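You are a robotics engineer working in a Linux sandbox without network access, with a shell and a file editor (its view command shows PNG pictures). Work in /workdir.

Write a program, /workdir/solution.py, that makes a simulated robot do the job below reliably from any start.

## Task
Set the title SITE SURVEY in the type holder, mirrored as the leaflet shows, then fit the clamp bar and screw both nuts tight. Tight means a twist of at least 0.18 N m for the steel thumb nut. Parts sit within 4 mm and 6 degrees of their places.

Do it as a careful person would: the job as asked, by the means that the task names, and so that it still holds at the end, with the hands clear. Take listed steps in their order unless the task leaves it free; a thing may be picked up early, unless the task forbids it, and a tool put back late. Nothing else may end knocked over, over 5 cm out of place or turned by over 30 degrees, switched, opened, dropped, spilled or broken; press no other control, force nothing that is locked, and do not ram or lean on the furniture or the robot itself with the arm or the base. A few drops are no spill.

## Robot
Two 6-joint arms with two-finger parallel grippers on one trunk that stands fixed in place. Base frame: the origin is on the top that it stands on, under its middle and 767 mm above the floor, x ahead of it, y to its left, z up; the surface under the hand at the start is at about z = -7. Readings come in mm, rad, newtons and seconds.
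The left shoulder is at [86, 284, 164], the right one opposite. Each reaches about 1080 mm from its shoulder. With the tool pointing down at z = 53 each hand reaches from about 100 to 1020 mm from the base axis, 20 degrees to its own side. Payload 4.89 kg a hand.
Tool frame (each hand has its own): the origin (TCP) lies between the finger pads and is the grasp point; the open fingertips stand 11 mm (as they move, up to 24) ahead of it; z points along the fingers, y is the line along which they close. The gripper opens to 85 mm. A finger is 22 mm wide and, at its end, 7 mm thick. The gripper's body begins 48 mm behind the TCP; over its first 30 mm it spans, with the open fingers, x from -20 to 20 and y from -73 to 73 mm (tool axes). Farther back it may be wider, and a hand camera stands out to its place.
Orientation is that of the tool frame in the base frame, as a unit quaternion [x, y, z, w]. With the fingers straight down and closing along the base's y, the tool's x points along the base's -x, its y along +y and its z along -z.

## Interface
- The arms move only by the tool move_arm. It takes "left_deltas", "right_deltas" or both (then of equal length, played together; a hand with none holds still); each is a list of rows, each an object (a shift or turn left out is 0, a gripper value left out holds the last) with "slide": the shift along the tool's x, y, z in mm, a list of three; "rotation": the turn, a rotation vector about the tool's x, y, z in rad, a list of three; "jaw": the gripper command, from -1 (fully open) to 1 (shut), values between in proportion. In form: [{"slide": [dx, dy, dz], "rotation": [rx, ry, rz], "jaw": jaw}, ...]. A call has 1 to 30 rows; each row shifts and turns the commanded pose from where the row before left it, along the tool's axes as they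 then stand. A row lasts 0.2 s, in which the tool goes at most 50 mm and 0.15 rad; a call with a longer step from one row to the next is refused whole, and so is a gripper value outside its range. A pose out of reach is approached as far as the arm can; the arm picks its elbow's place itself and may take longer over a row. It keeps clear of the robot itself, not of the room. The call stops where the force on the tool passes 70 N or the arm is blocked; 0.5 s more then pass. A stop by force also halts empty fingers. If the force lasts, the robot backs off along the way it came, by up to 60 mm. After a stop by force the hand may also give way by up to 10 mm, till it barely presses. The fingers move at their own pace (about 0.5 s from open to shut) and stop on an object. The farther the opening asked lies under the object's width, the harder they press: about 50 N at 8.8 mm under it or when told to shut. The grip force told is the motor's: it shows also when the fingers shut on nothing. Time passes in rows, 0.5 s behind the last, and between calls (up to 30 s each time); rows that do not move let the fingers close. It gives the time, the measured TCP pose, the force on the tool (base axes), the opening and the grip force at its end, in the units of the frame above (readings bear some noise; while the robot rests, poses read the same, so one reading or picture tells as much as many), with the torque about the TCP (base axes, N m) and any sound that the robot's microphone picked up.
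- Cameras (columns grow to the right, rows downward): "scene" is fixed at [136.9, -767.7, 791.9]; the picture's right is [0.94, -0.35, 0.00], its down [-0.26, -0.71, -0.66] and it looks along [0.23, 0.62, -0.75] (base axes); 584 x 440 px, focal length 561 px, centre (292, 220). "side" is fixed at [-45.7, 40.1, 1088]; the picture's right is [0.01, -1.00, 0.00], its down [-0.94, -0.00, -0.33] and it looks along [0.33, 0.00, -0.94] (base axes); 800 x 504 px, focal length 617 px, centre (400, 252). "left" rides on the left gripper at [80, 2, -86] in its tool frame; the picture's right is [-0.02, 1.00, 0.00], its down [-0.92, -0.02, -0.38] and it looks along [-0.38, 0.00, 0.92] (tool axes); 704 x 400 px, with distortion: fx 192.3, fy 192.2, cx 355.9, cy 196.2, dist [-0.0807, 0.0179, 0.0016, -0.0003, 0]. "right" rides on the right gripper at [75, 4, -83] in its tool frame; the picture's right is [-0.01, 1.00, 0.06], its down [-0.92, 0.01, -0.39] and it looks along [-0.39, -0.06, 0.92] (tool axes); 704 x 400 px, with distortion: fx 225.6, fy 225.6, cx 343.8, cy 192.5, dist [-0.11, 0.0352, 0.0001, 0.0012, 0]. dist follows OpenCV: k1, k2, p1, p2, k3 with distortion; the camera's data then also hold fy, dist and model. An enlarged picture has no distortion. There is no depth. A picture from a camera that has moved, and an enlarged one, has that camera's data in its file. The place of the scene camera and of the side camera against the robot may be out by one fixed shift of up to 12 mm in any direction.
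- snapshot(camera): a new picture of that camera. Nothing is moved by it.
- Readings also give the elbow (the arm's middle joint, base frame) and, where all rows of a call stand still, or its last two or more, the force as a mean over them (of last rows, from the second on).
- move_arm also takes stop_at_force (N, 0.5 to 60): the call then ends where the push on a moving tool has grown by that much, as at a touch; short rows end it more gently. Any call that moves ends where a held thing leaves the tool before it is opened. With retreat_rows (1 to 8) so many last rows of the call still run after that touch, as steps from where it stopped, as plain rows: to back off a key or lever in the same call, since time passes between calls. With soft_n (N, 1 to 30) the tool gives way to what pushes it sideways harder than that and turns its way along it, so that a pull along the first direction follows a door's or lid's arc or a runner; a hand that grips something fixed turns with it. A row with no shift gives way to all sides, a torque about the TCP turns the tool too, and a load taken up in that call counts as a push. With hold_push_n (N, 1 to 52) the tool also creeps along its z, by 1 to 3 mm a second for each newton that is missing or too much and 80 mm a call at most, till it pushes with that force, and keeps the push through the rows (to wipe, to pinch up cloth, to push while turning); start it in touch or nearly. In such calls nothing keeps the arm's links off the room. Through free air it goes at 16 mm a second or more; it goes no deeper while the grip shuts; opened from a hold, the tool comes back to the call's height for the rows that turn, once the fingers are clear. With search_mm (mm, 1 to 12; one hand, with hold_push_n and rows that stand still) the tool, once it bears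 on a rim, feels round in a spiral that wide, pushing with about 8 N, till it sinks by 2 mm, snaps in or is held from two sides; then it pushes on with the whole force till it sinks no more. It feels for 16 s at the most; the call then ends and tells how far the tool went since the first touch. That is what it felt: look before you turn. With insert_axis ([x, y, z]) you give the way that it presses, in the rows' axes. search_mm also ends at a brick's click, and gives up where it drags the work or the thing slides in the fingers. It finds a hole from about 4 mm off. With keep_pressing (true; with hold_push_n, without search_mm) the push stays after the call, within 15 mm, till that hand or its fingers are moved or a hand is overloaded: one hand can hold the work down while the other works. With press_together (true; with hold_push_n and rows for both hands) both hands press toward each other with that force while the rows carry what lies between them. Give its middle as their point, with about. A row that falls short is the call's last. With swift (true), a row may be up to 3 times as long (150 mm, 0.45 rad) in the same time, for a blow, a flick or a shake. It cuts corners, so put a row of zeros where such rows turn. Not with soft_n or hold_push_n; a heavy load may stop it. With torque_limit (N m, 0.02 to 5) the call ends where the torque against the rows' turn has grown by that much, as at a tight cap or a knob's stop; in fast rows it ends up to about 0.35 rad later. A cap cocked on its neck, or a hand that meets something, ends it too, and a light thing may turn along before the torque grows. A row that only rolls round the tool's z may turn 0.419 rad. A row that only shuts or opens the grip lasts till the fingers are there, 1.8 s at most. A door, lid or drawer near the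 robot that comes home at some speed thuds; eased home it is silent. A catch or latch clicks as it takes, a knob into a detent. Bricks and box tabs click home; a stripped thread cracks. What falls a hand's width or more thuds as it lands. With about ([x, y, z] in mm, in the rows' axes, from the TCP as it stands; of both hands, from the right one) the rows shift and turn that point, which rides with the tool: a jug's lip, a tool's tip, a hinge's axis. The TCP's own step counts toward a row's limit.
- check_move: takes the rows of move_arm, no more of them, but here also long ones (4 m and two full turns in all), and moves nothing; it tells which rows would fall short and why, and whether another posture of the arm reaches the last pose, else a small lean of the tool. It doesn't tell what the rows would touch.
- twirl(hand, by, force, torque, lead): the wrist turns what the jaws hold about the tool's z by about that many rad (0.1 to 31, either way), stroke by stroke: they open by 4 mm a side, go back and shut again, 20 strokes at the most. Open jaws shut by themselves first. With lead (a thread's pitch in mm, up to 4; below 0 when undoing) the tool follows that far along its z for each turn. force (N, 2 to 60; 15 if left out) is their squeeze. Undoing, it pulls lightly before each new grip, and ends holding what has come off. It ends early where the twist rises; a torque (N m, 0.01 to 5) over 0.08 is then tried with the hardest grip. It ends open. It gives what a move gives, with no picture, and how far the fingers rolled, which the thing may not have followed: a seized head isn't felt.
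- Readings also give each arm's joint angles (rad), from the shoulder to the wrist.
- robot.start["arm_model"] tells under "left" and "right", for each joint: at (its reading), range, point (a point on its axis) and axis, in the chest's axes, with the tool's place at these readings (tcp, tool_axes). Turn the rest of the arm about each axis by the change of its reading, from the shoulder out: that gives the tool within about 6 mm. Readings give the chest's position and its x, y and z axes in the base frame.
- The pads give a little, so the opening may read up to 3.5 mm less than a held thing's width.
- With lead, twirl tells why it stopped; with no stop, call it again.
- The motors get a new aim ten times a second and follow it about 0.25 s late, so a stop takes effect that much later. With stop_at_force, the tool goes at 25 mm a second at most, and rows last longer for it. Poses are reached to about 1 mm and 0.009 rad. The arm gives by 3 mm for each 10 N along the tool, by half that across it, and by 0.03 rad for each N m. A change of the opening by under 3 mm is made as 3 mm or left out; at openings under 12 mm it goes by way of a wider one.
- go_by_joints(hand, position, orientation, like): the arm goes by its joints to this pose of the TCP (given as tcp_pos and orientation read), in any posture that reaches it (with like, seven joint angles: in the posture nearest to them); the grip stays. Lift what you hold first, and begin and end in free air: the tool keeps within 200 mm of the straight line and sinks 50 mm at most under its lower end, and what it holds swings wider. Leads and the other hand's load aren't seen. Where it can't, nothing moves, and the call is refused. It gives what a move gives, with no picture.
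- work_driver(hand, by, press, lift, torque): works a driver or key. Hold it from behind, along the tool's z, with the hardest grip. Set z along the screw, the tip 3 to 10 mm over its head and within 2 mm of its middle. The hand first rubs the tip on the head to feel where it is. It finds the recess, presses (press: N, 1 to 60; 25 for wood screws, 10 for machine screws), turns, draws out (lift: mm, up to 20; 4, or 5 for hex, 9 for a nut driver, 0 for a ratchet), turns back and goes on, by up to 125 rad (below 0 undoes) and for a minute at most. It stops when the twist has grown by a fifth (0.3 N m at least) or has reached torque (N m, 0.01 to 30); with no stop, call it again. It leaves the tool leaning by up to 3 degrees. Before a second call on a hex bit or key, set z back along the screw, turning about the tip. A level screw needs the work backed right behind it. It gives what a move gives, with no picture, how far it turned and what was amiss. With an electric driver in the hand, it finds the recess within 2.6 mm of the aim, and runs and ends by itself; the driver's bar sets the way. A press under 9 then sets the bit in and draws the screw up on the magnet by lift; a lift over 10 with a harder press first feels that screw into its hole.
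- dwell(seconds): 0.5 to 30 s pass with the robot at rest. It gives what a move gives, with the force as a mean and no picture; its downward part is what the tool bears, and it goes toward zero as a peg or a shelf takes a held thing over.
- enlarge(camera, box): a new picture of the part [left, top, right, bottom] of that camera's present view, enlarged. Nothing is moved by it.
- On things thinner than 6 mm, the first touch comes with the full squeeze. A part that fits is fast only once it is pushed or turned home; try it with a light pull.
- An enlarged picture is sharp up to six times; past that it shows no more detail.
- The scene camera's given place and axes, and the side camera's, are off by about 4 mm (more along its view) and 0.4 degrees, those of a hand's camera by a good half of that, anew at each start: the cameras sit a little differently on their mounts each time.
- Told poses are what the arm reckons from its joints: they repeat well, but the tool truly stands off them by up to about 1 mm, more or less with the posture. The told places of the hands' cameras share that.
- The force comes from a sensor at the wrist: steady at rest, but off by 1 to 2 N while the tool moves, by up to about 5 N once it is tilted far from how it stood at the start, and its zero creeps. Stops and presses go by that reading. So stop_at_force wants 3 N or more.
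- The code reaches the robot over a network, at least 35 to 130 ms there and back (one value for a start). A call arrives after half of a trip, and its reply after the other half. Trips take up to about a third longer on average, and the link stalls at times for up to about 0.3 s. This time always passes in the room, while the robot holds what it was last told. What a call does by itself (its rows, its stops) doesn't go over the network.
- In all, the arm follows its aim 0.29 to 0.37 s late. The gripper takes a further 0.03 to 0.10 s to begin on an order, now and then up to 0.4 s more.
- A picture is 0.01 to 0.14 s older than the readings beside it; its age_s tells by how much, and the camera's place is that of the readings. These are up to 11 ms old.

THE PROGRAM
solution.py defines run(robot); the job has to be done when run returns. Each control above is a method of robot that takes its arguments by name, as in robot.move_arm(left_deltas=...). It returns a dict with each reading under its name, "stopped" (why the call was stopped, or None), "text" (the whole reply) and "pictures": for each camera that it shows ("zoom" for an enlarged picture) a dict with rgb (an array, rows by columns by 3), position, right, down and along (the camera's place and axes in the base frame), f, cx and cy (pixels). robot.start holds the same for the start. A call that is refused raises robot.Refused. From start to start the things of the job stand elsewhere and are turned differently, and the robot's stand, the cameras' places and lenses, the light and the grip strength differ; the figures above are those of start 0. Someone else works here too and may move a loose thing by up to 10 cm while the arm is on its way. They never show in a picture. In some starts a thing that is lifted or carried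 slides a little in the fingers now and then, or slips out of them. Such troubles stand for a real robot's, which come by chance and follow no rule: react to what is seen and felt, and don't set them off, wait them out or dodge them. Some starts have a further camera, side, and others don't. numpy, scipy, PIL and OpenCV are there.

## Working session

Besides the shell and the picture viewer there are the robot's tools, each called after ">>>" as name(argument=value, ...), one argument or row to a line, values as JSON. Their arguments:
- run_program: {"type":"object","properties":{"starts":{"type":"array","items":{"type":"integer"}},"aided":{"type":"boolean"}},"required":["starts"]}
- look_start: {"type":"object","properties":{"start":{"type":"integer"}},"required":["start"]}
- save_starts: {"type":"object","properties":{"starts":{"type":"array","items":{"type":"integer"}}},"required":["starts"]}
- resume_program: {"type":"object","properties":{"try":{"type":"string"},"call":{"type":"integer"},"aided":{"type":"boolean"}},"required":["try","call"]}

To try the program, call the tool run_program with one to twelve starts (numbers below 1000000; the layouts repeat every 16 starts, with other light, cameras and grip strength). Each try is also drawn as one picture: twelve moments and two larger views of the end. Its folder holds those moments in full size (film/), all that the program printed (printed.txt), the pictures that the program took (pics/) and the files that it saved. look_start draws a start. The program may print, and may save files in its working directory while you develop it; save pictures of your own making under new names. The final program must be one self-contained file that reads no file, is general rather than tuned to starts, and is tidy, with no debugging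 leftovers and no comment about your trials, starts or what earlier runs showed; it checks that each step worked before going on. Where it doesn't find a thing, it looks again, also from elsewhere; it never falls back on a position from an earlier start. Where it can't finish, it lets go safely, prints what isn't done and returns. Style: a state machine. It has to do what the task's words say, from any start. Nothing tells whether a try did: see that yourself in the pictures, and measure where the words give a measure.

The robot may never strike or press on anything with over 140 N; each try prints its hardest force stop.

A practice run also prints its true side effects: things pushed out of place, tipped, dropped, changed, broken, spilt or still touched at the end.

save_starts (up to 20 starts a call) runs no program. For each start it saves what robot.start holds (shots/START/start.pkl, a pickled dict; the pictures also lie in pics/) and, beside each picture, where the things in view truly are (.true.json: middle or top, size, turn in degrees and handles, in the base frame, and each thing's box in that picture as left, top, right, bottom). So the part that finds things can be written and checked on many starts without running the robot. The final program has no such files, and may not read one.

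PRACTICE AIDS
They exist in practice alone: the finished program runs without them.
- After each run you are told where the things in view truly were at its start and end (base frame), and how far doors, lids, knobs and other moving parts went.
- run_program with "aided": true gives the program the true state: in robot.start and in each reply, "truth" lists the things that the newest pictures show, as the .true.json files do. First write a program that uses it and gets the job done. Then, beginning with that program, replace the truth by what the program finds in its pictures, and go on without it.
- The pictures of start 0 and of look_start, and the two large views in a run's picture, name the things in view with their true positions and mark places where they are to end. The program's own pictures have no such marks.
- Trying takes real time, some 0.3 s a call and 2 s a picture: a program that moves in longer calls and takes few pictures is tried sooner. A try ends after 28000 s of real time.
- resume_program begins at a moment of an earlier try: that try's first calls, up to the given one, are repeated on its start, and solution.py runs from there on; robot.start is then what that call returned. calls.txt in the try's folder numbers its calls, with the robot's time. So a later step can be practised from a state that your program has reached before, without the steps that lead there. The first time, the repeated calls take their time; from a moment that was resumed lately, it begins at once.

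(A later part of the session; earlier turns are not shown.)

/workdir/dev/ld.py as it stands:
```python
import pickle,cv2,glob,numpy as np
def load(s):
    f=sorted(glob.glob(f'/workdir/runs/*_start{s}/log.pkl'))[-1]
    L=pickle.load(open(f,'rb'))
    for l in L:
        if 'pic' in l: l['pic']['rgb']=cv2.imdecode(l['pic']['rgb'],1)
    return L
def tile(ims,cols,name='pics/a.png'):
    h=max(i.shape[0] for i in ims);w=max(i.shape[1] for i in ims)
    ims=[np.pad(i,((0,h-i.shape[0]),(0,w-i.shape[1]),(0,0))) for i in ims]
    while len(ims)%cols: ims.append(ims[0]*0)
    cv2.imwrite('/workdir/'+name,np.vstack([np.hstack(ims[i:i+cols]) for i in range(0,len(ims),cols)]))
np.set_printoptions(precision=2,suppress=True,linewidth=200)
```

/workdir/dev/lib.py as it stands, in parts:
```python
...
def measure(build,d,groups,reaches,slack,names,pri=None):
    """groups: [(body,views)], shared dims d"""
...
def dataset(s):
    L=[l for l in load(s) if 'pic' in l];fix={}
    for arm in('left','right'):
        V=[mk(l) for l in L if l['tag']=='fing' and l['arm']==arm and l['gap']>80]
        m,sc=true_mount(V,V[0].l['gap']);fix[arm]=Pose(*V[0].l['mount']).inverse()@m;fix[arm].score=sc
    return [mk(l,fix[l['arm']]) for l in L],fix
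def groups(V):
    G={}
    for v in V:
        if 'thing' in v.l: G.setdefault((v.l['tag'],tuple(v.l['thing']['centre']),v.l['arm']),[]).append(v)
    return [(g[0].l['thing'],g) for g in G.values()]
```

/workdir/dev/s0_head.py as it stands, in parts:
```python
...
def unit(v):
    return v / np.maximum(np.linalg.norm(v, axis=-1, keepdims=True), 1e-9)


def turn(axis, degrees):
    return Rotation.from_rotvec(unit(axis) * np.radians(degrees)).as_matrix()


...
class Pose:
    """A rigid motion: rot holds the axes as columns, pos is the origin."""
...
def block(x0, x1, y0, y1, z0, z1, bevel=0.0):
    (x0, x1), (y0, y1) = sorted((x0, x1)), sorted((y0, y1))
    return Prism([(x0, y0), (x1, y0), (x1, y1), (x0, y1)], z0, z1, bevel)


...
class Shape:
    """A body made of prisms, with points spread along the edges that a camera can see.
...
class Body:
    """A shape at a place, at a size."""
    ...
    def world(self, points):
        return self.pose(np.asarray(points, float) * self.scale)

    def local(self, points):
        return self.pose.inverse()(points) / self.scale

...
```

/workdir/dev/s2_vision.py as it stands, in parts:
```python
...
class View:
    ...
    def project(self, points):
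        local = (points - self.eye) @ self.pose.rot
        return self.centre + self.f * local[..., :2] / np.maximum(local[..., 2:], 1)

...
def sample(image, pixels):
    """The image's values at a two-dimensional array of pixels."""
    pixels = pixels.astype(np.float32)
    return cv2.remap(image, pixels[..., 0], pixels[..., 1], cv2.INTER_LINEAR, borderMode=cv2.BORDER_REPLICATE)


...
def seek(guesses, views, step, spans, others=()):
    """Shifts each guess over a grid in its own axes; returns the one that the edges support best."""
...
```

View /workdir/pics/a.png

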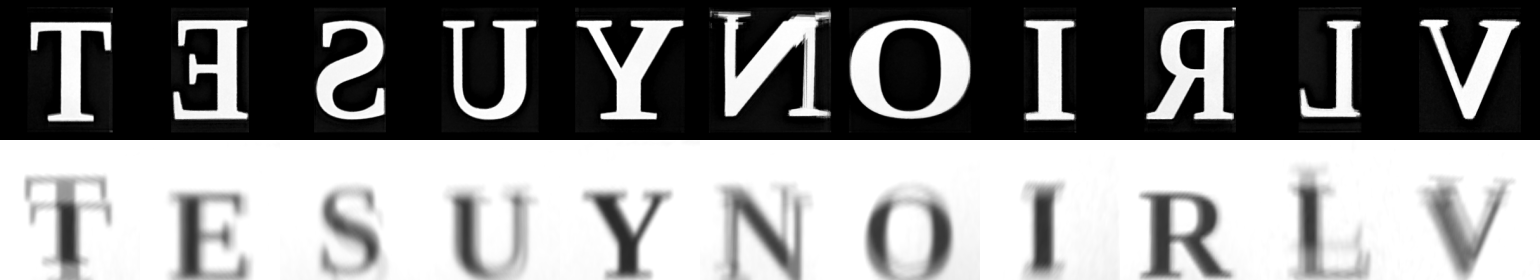

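```bash
cd /workdir/dev; cat > t4.py <<'E'
from lib import *
W=dict(s=13,i=10,t=15,e=14,u=17,r=16,v=18,y=19,n=21,o=21,l=12)
boxes={(s,tuple(t['centre'])):p for s,t,_,_,p in pickle.load(open('boxes.pkl','rb'))}
OLD=pickle.load(open('glyphs.pkl','rb'))
GR={}
for s in(0,26,29):
    V,fix=dataset(s);G=groups(V)
    scale=[t['size'][0] for t,g in G if 'holder' in t['name']][0]/256
    for t,g in G:
        if 'letter' not in t['name'] or len(g)<4 or t['tilt']>0: continue
        k=t['name'][-1]
        GR.setdefault(k,[]).append((Body(k,None,Pose(turn(Z,t['yaw']),boxes[s,tuple(t['centre'])]),scale),g))
def outline(T,eps):
    m=(cv2.resize(T,None,fx=4,fy=4,interpolation=cv2.INTER_CUBIC)>.5).astype(np.uint8)
    m=cv2.morphologyEx(m,cv2.MORPH_OPEN,np.ones((7,7),np.uint8))
    C=[c for c in cv2.findContours(m,cv2.RETR_LIST,cv2.CHAIN_APPROX_NONE)[0] if cv2.contourArea(c)>12000]
    C.sort(key=cv2.contourArea,reverse=True)
    P=[(((cv2.approxPolyDP(c,eps*40,True)[:,0]+.5)/4-.5)-110)/10*[1,-1] for c in C]
    return P
tops=[];marks=[];OUT={}
u,w=np.meshgrid(np.arange(-110,111)/10,np.arange(110,-111,-1)/10)
for k,gr in GR.items():
    T=OLD[k][1]
    if k=='n': T=T*(abs(w)<8.3)
    for it in range(3):
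        P=outline(T,.1);lo,hi=P[0].min(0),P[0].max(0);P=[p-(lo+hi)/2 for p in P]
        build=lambda d:Shape([block(-d[0]/2,d[0]/2,-d[1]/2,d[1]/2,d[2],d[3],.3)],1,[(p+d[4:6],12.5,1) for p in P])
        d=np.array([W[k],21.08,-10.8,10.8,0,0])
        for b,g in gr:
            b.shape=build(d);b.pose=fit(seek([b],g,.5,(1.5,1.5,2)) if it==0 else b,g,(.5,.3,.3),(9,9,9,.2,.2,9,0)).pose
        if it==2: print(k,len(gr),hi-lo,end=' ');d=measure(build,d,gr,[.4,.3,.25,.25],np.array([9,9,9,.01,.01,9]),'w d z0 z1 ox oy')
        I=[]
        for b,g in gr:
            for v in g:
                im=sample(v.rgb.astype(np.float32),v.project(b.world(np.dstack([u,w,u*0+12.5]))))[...,2]
                m=(abs(u)<d[0]/2-.4)&(abs(w)<8.8);lo,hi=np.percentile(im[m],[25,90]);I.append(np.clip((im-lo)/(hi-lo),0,1)*m)
        T=np.median(I,0)
    tops.append(np.dstack([T*255]*3).astype(np.uint8))
    I=[];a,c=np.meshgrid(np.arange(-110,111)/25,np.arange(110,-111,-1)/25+5)
    for b,g in gr:
        for v in g:
            for sg in(-1,1):
                if unit(b.local(v.eye)-[0,sg*10.5,6])[1]*sg>.25:
                    im=sample(v.rgb.astype(np.float32),v.project(b.world(np.dstack([-sg*a,a*0+sg*10.54,c]))))[...,0];I.append(im/np.median(im))
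    M=np.clip(np.mean(I,0),0,1);marks.append(np.dstack([M*255]*3).astype(np.uint8));OUT[k]=(d,T,M,outline(T,.17))
    mm=M<(1+M.min())/2;print('    mark',a[mm].min(),a[mm].max(),c[mm].min().round(2),c[mm].max().round(2),[len(p) for p in OUT[k][3]])
tile([cv2.resize(i,(140,140),interpolation=cv2.INTER_AREA) for i in tops+marks],11);pickle.dump(OUT,open('glyphs2.pkl','wb'))
E
python3 t4.py
```

```text
t 1 [12.62 15.55] {'w': 14.81, 'd': 20.96, 'z0': -10.69, 'z1': 11.14, 'ox': 0.04, 'oy': 0.03} mad 0.069
    mark -2.68 2.4 2.28 7.48 [20]
e 4 [11.78 15.57] {'w': 13.75, 'd': 20.95, 'z0': -10.8, 'z1': 11.05, 'ox': -0.02, 'oy': 0.01} mad 0.091
    mark -2.04 2.16 2.12 7.32 [29]
s 4 [10.78 15.47] {'w': 12.89, 'd': 20.86, 'z0': -10.88, 'z1': 11.1, 'ox': -0.02, 'oy': 0.01} mad 0.080
    mark -1.72 1.72 2.28 7.2 [41]
u 3 [14.68 15.57] {'w': 16.88, 'd': 20.9, 'z0': -10.77, 'z1': 11.07, 'ox': -0.03, 'oy': -0.01} mad 0.082
    mark -2.24 1.96 2.24 7.32 [31]
y 3 [16.65 15.55] {'w': 18.84, 'd': 20.98, 'z0': -10.75, 'z1': 11.02, 'ox': -0.02, 'oy': -0.0} mad 0.067
    mark -2.36 2.0 2.2 7.4 [22]
n 3 [18.85 16.57] {'w': 20.84, 'd': 21.19, 'z0': -10.62, 'z1': 10.9, 'ox': 0.02, 'oy': 0.31} mad 0.101
    mark -3.04 2.12 1.4 7.2 [36]
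o 3 [19.02 15.68] {'w': 20.96, 'd': 21.15, 'z0': -10.41, 'z1': 11.14, 'ox': -0.01, 'oy': 0.07} mad 0.100
    mark -2.48 2.72 2.6 7.28 [23, 17]
i 2 [ 7.92 15.55] {'w': 9.96, 'd': 20.85, 'z0': -10.8, 'z1': 10.96, 'ox': 0.01, 'oy': -0.06} mad 0.084
    mark -1.16 0.28 2.16 7.4 [14]
r 2 [13.82 15.53] {'w': 15.72, 'd': 20.89, 'z0': -10.83, 'z1': 11.23, 'ox': 0.07, 'oy': 0.05} mad 0.101
    mark -2.52 2.52 2.36 7.56 [22, 9]
l 3 [ 9.73 15.2 ] {'w': 11.58, 'd': 20.58, 'z0': -12.02, 'z1': 11.04, 'ox': -0.0, 'oy': -0.0} mad 0.103
    mark -2.0 2.08 2.24 7.8 [19]
v 2 [15.6  15.52] {'w': 17.85, 'd': 20.99, 'z0': -10.68, 'z1': 11.1, 'ox': -0.01, 'oy': 0.07} mad 0.084
    mark -2.4 2.24 2.08 7.48 [17]
```

View /workdir/pics/a.png

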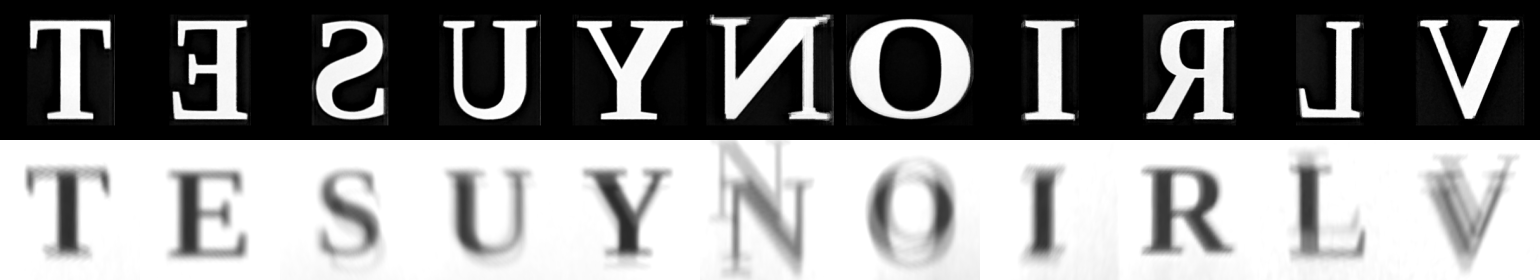

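```bash
cd /workdir && ls dev && wc -l dev/*.py && cat dev/s0_head.py dev/s1_parts.py
```

```text
base0.py
boxes.pkl
collect.py
fit0.py
fix0_left.pkl
fix0_right.pkl
glyphs.pkl
glyphs2.pkl
ld.py
lib.py
meas_holder.py
mont.py
s0_head.py
s1_parts.py
s2_vision.py
s2b_pieces.py
s3_arm.py
t1.py
t2.py
t3.py
t4.py
tomo.py
   57 dev/base0.py
   49 dev/collect.py
   58 dev/fit0.py
   13 dev/ld.py
   53 dev/lib.py
   33 dev/meas_holder.py
   13 dev/mont.py
  190 dev/s0_head.py
   44 dev/s1_parts.py
  182 dev/s2_vision.py
   68 dev/s2b_pieces.py
  140 dev/s3_arm.py
   19 dev/t1.py
   15 dev/t2.py
   18 dev/t3.py
   47 dev/t4.py
   35 dev/tomo.py
 1034 total
"""Sets the title SITE SURVEY in the type holder, fits the clamp bar and tightens both nuts."""

import copy
import itertools
from dataclasses import dataclass, field
from enum import Enum, auto
from functools import cached_property, lru_cache

import cv2
import numpy as np
from scipy.optimize import least_squares
from scipy.spatial.transform import Rotation

# ---------------------------------------------------------------- geometry

X, Y, Z = np.eye(3)
DOWN = np.diag([-1.0, 1.0, -1.0])


def unit(v):
    return v / np.maximum(np.linalg.norm(v, axis=-1, keepdims=True), 1e-9)


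def turn(axis, degrees):
    return Rotation.from_rotvec(unit(axis) * np.radians(degrees)).as_matrix()


def rotvec(rot):
    return Rotation.from_matrix(rot).as_rotvec()


def from_rotvec(v):
    return Rotation.from_rotvec(v).as_matrix()


def degrees_between(a, b):
    """The angle between two directions, or between two rotations."""
    if a.ndim == 2:
        return np.degrees(np.linalg.norm(rotvec(a.T @ b)))
    return np.degrees(np.arccos(np.clip(unit(a) @ unit(b), -1, 1)))


def heading(v):
    return np.degrees(np.arctan2(v[1], v[0]))


def wrap(degrees):
    return (degrees + 180) % 360 - 180


class Pose:
    """A rigid motion: rot holds the axes as columns, pos is the origin."""

    def __init__(self, rot=np.eye(3), pos=(0, 0, 0)):
        self.rot = np.array(rot, float)
        self.pos = np.array(pos, float)

    def __matmul__(self, other):
        return Pose(self.rot @ other.rot, self(other.pos))

    def __call__(self, points):
        return np.asarray(points, float) @ self.rot.T + self.pos

    def inverse(self):
        return Pose(self.rot.T, -self.pos @ self.rot)

    def shifted(self, by):
        return Pose(self.rot, self.pos + by)


class Prism:
    """A convex outline, counter-clockwise, drawn out along z, with a bevel round its top."""

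    def __init__(self, outline, bottom, top, bevel=0.0):
        self.outline, self.bevel = np.array(outline, float), bevel
        along = np.roll(self.outline, -1, 0) - self.outline
        self.sides = unit(np.c_[along[:, 1], -along[:, 0], np.zeros(len(along))])
        self.normals = np.vstack([self.sides, Z, -Z])
        self.offsets = np.r_[(self.sides[:, :2] * self.outline).sum(1), top, -bottom]
        self.corners = np.vstack([at_height(self.outline, bottom), at_height(self.outline, top)])

    def hides(self, points, eye, margin):
        """Which of the points the prism, grown by margin, hides from the eye."""
        room = self.offsets + margin - points @ self.normals.T
        rate = (eye - points) @ self.normals.T
        reach = room / np.where(np.abs(rate) < 1e-9, 1e-9, rate)
        enter = np.where(rate < -1e-9, reach, 0).max(1)
        leave = np.where(rate >= -1e-9, reach, 1).min(1)
        return np.maximum(enter, 0) < leave

    def distance(self, points):
        return (points @ self.normals.T - self.offsets).max(1)

    def edges(self):
        """Each edge as its ends, the normals of its two faces and whether it is on a round wall."""
        count, sides = len(self.outline), self.sides
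        before = np.roll(sides, 1, 0)
        low, top = self.corners[:count], self.corners[count:]
        high = top - self.bevel * Z
        top = top - self.bevel * (sides + before) / (1 + (sides * before).sum(1, keepdims=True))
        for i in range(count):
            slope = before[i] + Z if self.bevel else Z
            yield low[i - 1], low[i], before[i], -Z, False
            yield low[i], high[i], before[i], sides[i], before[i] @ sides[i] > 0.85
            yield high[i - 1], high[i], before[i], slope, False
            if self.bevel:
                yield top[i - 1], top[i], slope, Z, False


def at_height(outline, z):
    return np.c_[outline, np.full(len(outline), z)]


def block(x0, x1, y0, y1, z0, z1, bevel=0.0):
    (x0, x1), (y0, y1) = sorted((x0, x1)), sorted((y0, y1))
    return Prism([(x0, y0), (x1, y0), (x1, y1), (x0, y1)], z0, z1, bevel)


def circle(x, y, radius, count=32):
    angles = np.arange(count) * 2 * np.pi / count
    return np.c_[x + radius * np.cos(angles), y + radius * np.sin(angles)]


class Shape:
    """A body made of prisms, with points spread along the edges that a camera can see.

    marks are further level outlines on it, each as (outline, height, +1 if it faces up or -1).
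    """

    def __init__(self, prisms, spacing, marks=()):
        self.prisms = prisms
        self.corners = np.vstack([prism.corners for prism in prisms])
        edges = [edge for prism in prisms for edge in prism.edges()]
        for outline, height, facing in marks:
            ring = at_height(outline, height)
            edges += [(ring[i - 1], ring[i], facing * Z, facing * Z, False) for i in range(len(ring))]
        rows = []
        for a, b, first, second, rounded in edges:
            count = max(1, int(np.linalg.norm(b - a) / spacing + 0.37))
            for t in (np.arange(count) + 0.5) / count:
                rows.append(np.concatenate([a + t * (b - a), unit(b - a), first, second, [rounded]]))
        rows = np.array(rows)
        self.points, self.tangents, self.first, self.second = np.split(rows[:, :12], 4, 1)
        self.rounded = rows[:, 12] > 0

    def seen_from(self, eye):
        """The indices of the edge points that show from the eye."""
        first = ((eye - self.points) * self.first).sum(1) > 0
        second = ((eye - self.points) * self.second).sum(1) > 0
        seen = np.flatnonzero(np.where(self.rounded, first ^ second, first | second))
        for prism in self.prisms:
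            seen = seen[~prism.hides(self.points[seen], eye, -0.05)]
        return seen


@dataclass(eq=False)
class Body:
    """A shape at a place, at a size."""

    name: str
    shape: Shape
    pose: Pose
    scale: float = 1.0
    score: float = 0.0

    def world(self, points):
        return self.pose(np.asarray(points, float) * self.scale)

    def local(self, points):
        return self.pose.inverse()(points) / self.scale

    def at(self, pose):
        return Body(self.name, self.shape, pose, self.scale, self.score)

    def hides(self, points, eye, margin):
        points, eye = self.local(points), self.local(eye)
        return np.any([prism.hides(points, eye, margin) for prism in self.shape.prisms], 0)

    def distance(self, points):
        points = self.local(np.atleast_2d(points))
        return self.scale * np.min([prism.distance(points) for prism in self.shape.prisms], 0)

    @property
    def corners(self):
        return self.world(self.shape.corners)

    @property
    def points(self):
        return self.world(self.shape.points)


# ---------------------------------------------------------------- the gripper

PAD_HALF_WIDTH, PAD_LENGTH, PAD_THICKNESS = 11.0, 37.3, 6.6


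def tip_ahead(gap):
    """How far the fingertips stand ahead of the TCP; the fingers swing on parallel links."""
    return np.sqrt(57.17 ** 2 - (gap / 2 - 5.44) ** 2) - 32.85


@lru_cache(None)
def gripper_shape(gap):
    tip, half = tip_ahead(gap), gap / 2
    prisms = [block(-20, 20, -73, 73, -78, -46), block(-40, 40, -62, 62, -150, -70)]
    for s in (-1, 1):
        prisms += [block(-PAD_HALF_WIDTH, PAD_HALF_WIDTH, s * half, s * (half + PAD_THICKNESS), tip - PAD_LENGTH, tip),
                   block(-8, 8, s * half, s * (half + 14), tip - PAD_LENGTH, tip - 5),
                   block(-14, 14, s * (half + 1), s * (half + 36), -48, tip - 35),
                   block(-19, 19, s * (half + 1), s * min(half + 50, 73), -48, tip - 52)]
    return Shape(prisms, 6.0)


def pads_body(tool, gap):
    """The two finger pads in detail, as a mark for the hand's camera."""
    tip, half, radius, rubber = tip_ahead(gap), gap / 2, 4.9, 1.55
    arc = circle(PAD_HALF_WIDTH - radius, tip - radius, radius, 20)[:6]
    back = [(-PAD_HALF_WIDTH, tip - PAD_LENGTH), (PAD_HALF_WIDTH, tip - PAD_LENGTH)]
    outline = np.vstack([back, arc, arc[::-1] * (-1, 1)])
    layers = [sorted((s * (half + a), s * (half + b)))
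              for s in (-1, 1) for a, b in ((0, rubber), (rubber, PAD_THICKNESS))]
    return Body("pads", Shape([Prism(outline, *layer) for layer in layers], 1.5), tool @ Pose(turn(X, 90)))


# ---------------------------------------------------------------- the parts, at their nominal size

FLOOR, LEDGE, FENCE_TOP, STUD_TOP = 11.0, 14.1, 21.2, 28.5
FENCE_Y, STOP_X = 18.75, 81.2
STUDS = np.array([[112.1, -14.85, STUD_TOP], [-112.1, -14.85, STUD_TOP]])
HOLDER = Shape([block(-128, 128, -32, 32, 0, FLOOR, 0.85),
                block(-128, 128, -32, -2.77, FLOOR, LEDGE, 1.0),
                block(-91.1, 91.1, FENCE_Y, 32, FLOOR, FENCE_TOP, 1.0),
                *(block(s * 81.6, s * 90.1, -2.45, FENCE_Y, FLOOR, 20.4) for s in (-1, 1)),
                *(Prism(circle(x, y, 3.0, 16), LEDGE, top, 1.05) for x, y, top in STUDS)], 2.5)
```

```bash
cd /workdir && cat dev/s2_vision.py dev/s2b_pieces.py
```

```text
# ---------------------------------------------------------------- pictures and edge fitting


def camera_pose(picture):
    axes = np.c_[picture["right"], picture["down"], picture["along"]]
    return Pose(from_rotvec(rotvec(axes)), picture["position"])


class View:
    """An enlarged picture of a hand's camera, with the hand that stands in it."""

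    def __init__(self, picture, tool, mount, gap):
        self.rgb, self.f = picture["rgb"], picture["f"]
        self.centre = np.array([picture["cx"], picture["cy"]]) - 0.5
        self.tool, self.pose = tool, tool @ mount
        self.eye = self.pose.pos
        self.screens = [Body("hand", gripper_shape(round(gap)), tool)]

    def reduced(self, point, pixels_per_mm):
        """The same view with no more than this resolution at the point."""
        factor = min(1.0, pixels_per_mm / self.pixels_per_mm(point))
        view = copy.copy(self)
        for cached in ("smooth", "grain", "structure"):
            view.__dict__.pop(cached, None)
        view.rgb = cv2.resize(self.rgb, None, fx=factor, fy=factor, interpolation=cv2.INTER_AREA)
        view.f, view.centre = self.f * factor, (self.centre + 0.5) * factor - 0.5
        return view

    @cached_property
    def smooth(self):
        return cv2.GaussianBlur(np.sqrt(self.rgb.astype(np.float32) + 10), (0, 0), 0.9)

    @cached_property
    def grain(self):
        """The step in colour that an edge has to exceed."""
        steps = np.linalg.norm(self.smooth[::3, 2:] - self.smooth[::3, :-2], axis=2)
        return max(0.12, 2.5 * float(np.median(steps)))

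    @cached_property
    def structure(self):
        """The products xx, xy and yy of the colour gradient at each pixel."""
        dx, dy = (cv2.Sobel(self.smooth, cv2.CV_32F, *order, scale=0.25) for order in ((1, 0), (0, 1)))
        return cv2.GaussianBlur(np.dstack([(dx * dx).sum(2), (dx * dy).sum(2), (dy * dy).sum(2)]), (0, 0), 1)

    def project(self, points):
        local = (points - self.eye) @ self.pose.rot
        return self.centre + self.f * local[..., :2] / np.maximum(local[..., 2:], 1)

    def rays(self, pixels):
        return unit(at_height((np.atleast_2d(pixels) - self.centre) / self.f, 1.0) @ self.pose.rot.T)

    def on_level(self, pixels, z):
        rays = self.rays(pixels)
        return self.eye + rays * (z - self.eye[2]) / np.minimum(rays[:, 2:], -0.05)

    def pixels_per_mm(self, point):
        return self.f / max((point - self.eye) @ self.pose.rot[:, 2], 30)

    def shows(self, points, others=()):
        pixels = self.project(points)
        shown = np.all((pixels > 3) & (pixels < np.array(self.rgb.shape[1::-1]) - 4), 1)
        for body in (*self.screens, *others):
            shown[shown] = ~body.hides(points[shown], self.eye, 0.7)
        return shown

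    def edge_support(self, pixels, directions):
        """From 0 to 1, how clearly an edge that runs this way in space shows at each pixel."""
        local = directions @ self.pose.rot
        u, v = (self.f * local[..., i] - (pixels[..., i] - self.centre[i]) * local[..., 2] for i in (0, 1))
        xx, xy, yy = cv2.split(sample(self.structure, pixels))
        along = (u * u * xx + 2 * u * v * xy + v * v * yy) / (u * u + v * v + 1e-6)
        return np.maximum(xx + yy - 6 * along, 0) / (xx + yy + (1.5 * self.grain) ** 2)


def sample(image, pixels):
    """The image's values at a two-dimensional array of pixels."""
    pixels = pixels.astype(np.float32)
    return cv2.remap(image, pixels[..., 0], pixels[..., 1], cv2.INTER_LINEAR, borderMode=cv2.BORDER_REPLICATE)


def showing(view, body, others):
    """The body's edge points that show in the view, and their directions."""
    seen = body.shape.seen_from(body.local(view.eye))
    points = body.world(body.shape.points[seen])
    shown = view.shows(points, others)
    return points[shown], body.shape.tangents[seen[shown]] @ body.pose.rot.T


def grid(step, *spans):
    axes = [np.arange(-int(span / step), int(span / step) + 1) * step for span in spans]
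    return np.stack(np.meshgrid(*axes, indexing="ij"), -1).reshape(-1, len(spans))


def seek(guesses, views, step, spans, others=()):
    """Shifts each guess over a grid in its own axes; returns the one that the edges support best."""
    views = [view.reduced(guesses[0].pose.pos, 2.5 / step) for view in views]
    results = []
    for body in guesses:
        shifts = grid(step, *spans) @ body.pose.rot.T
        total, count = np.zeros(len(shifts)), 0
        for view in views:
            points, directions = showing(view, body, others)
            if len(points):
                pick = np.linspace(0, len(points) - 1, min(len(points), 150)).astype(int)
                pixels = view.project(points[pick] + shifts[:, None])
                total += view.edge_support(pixels, directions[pick]).mean(1) * len(points)
                count += len(points)
        results.append(body.at(body.pose.shifted(shifts[total.argmax()])))
        results[-1].score = total.max() / max(count, 20)
    return best_of(results)


def best_of(bodies):
    return max(bodies, key=lambda body: body.score)


def match_edges(view, body, reach, others):
    """Seeks the body's edges within reach (mm) of where they should show.

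    Returns the edge points that were found, the normals of the planes through the eye and the
    found edges, and how many points should show.
    """
    points, directions = showing(view, body, others)
    if not len(points):
        return points, points, 0
    pixels = view.project(points)
    along = unit(view.project(points + 0.1 * directions) - pixels)
    across = np.c_[-along[:, 1], along[:, 0]]
    span = reach * view.pixels_per_mm(points.mean(0)) + 1
    offsets = np.arange(-int(span) - 2, int(span) + 3)
    lines = pixels[:, None] + offsets[None, :, None] * across[:, None]
    profile = np.mean([sample(view.smooth, lines + k * along[:, None]) for k in (-2, 0, 2)], 0)
    step = np.linalg.norm(profile[:, 2:] - profile[:, :-2], axis=2)
    left, peak, right, offsets = step[:, :-2], step[:, 1:-1], step[:, 2:], offsets[2:-2]
    merit = ((peak >= left) & (peak > right) & (peak > view.grain)) * np.sqrt(peak)
    merit = merit * np.exp(-(offsets / span) ** 2)
    found = np.flatnonzero(merit.max(1) > 0)
    best = found, merit.argmax(1)[found]
    bend = np.minimum(left[best] - 2 * peak[best] + right[best], -1e-6)
    shift = offsets[best[1]] + 0.5 * (left[best] - right[best]) / bend
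    edge = pixels[found] + shift[:, None] * across[found]
    return points[found], unit(np.cross(view.rays(edge), view.rays(edge + along[found]))), len(points)


def fit(body, views, reaches, slack, others=()):
    """Moves the body onto the edges in the views, in rounds of shrinking reach.

    slack is how far it may be out: along and about its own axes (mm, degrees) and in size.
    The score of the result is the share of its edge points that lie on an edge.
    """
    stiffness = 1 / np.square(np.r_[slack[:3], np.radians(slack[3:6]), slack[6]] + 1e-7)
    moved = np.zeros(7)
    body = body.at(body.pose)
    for reach in reaches:
        rows, misses, expected = [], [], 0
        for view in views:
            points, normals, count = match_edges(view, body, reach, others)
            local, normal = body.local(points), normals @ body.pose.rot
            rows.append(np.c_[normal, body.scale * np.cross(local, normal), (local * normal).sum(1)])
            misses.append((normals * (points - view.eye)).sum(1))
            expected += count
        rows, misses, change = np.vstack(rows), np.concatenate(misses), np.zeros(7)
        for _ in range(4):
            weighted = rows.T * 4 / (1 + ((misses + rows @ change) / (0.4 * reach)) ** 2)
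            change = -np.linalg.solve(weighted @ rows + np.diag(stiffness), weighted @ misses + stiffness * moved)
        moved += change
        body.pose = body.pose @ Pose(from_rotvec(change[3:6]), change[:3])
        body.scale += change[6]
        body.score = np.count_nonzero(np.abs(misses + rows @ change) < 0.7 * reach) / max(expected, 20)
    return body


def true_mount(views, gap):
    """Where the camera truly sits on the tool, judged by the finger pads in its views."""
    for view in views:
        view.screens = []
    told = pads_body(views[0].tool, gap)
    starts = [seek([told], views, 0.7, (4.5, 5.5, 4.5)), told]
    seen = best_of([fit(start, views, (1.0, 0.7, 0.5, 0.3, 0.3), (5, 5, 5, 0.3, 0.3, 0.3, 0)) for start in starts])
    return views[0].tool.inverse() @ told.pose @ seen.pose.inverse() @ views[0].pose, seen.score


# ---------------------------------------------------------------- telling the type pieces


@lru_cache(None)
def box_turns():
    """A grid of all the ways that a box can stand, the level ones first."""
    leans = grid(4.0, 44, 44)
    leans = leans[np.argsort(np.linalg.norm(leans, axis=1))][:400]
    leans = from_rotvec(np.radians(at_height(leans, 0)))
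    return (leans[:, None] @ np.array([turn(Z, yaw) for yaw in range(0, 90, 2)])).reshape(-1, 3, 3)


def likely_turns(views, middle, count=4):
    """The sets of box axes that explain most of the straight edges near the middle."""
    turns, detector = box_turns().astype(np.float32), cv2.createLineSegmentDetector()
    votes = np.zeros(len(turns))
    for view, channel in itertools.product(views, (0, 2)):
        lines = detector.detect(np.clip(view.smooth[..., channel] * 19 - 55, 0, 255).astype(np.uint8))[0]
        if lines is None:
            continue
        a, b = lines[:, 0, :2], lines[:, 0, 2:]
        lengths = np.linalg.norm(b - a, axis=1) / view.pixels_per_mm(middle)
        away = np.linalg.norm((a + b) / 2 - view.project(middle), axis=1) / view.pixels_per_mm(middle)
        near = (lengths > 4) & (lengths < 30) & (away < 24)
        if near.any():
            normals = unit(np.cross(view.rays(a[near]), view.rays(b[near]))).astype(np.float32)
            breadth = np.sqrt(1.001 - (unit(middle - view.eye) @ turns) ** 2).astype(np.float32)
            misfit = (np.abs(normals @ turns) / breadth[:, None]).min(2)
            votes += np.exp(-(misfit / 0.04) ** 2) @ lengths[near]
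    votes[:45] *= 1.1
    chosen = []
    for _ in range(count):
        chosen.append(box_turns()[votes.argmax()])
        votes[np.abs(chosen[-1].T @ turns).max(2).min(1) > np.cos(np.radians(9))] = -1
    return chosen


def likely_boxes(views, middle, rot, scale):
    """For a box with these axes, the best place for each size of piece: (support, size, pose)."""
    half = 27
    side = 2 * half + 1
    frame = Pose(rot, middle)
    voxels = frame(grid(1.0, half, half, half) * scale).reshape(-1, side, 3)
    sums, counts = {}, {}
    for view in views:
        pixels, eye = view.project(voxels), frame.inverse()(view.eye)
        for axis in range(3):
            running = view.edge_support(pixels, rot[:, axis]).reshape(side, side, side).cumsum(axis, np.float32)
            a, b = (axis + 1) % 3, (axis + 2) % 3
            for i, j in itertools.product((0, 1), repeat=2):
                if eye[a] * (2 * i - 1) > 12 or eye[b] * (2 * j - 1) > 12:
                    sums[axis, i, j] = sums.get((axis, i, j), 0) + running
                    counts[axis, i, j] = counts.get((axis, i, j), 0) + 1
    boxes = []
    for narrow, width in itertools.product(range(3), range(10, 21)):
        size = np.full(3, 21)
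        size[narrow] = width
        total, length = 0, 0
        for (axis, i, j), running in sums.items():
            for end, sign in ((0, -1), (1, 1)):
                corner = np.roll([end, i, j], axis) * size
                total = total + sign * running[tuple(slice(c, c + side - s) for c, s in zip(corner, size))]
            length += counts[axis, i, j] * size[axis]
        corner = np.array(np.unravel_index(total.argmax(), total.shape))
        boxes.append((total.max() / length, size, Pose(rot, frame((corner + size / 2 - half) * scale))))
    return boxes
```

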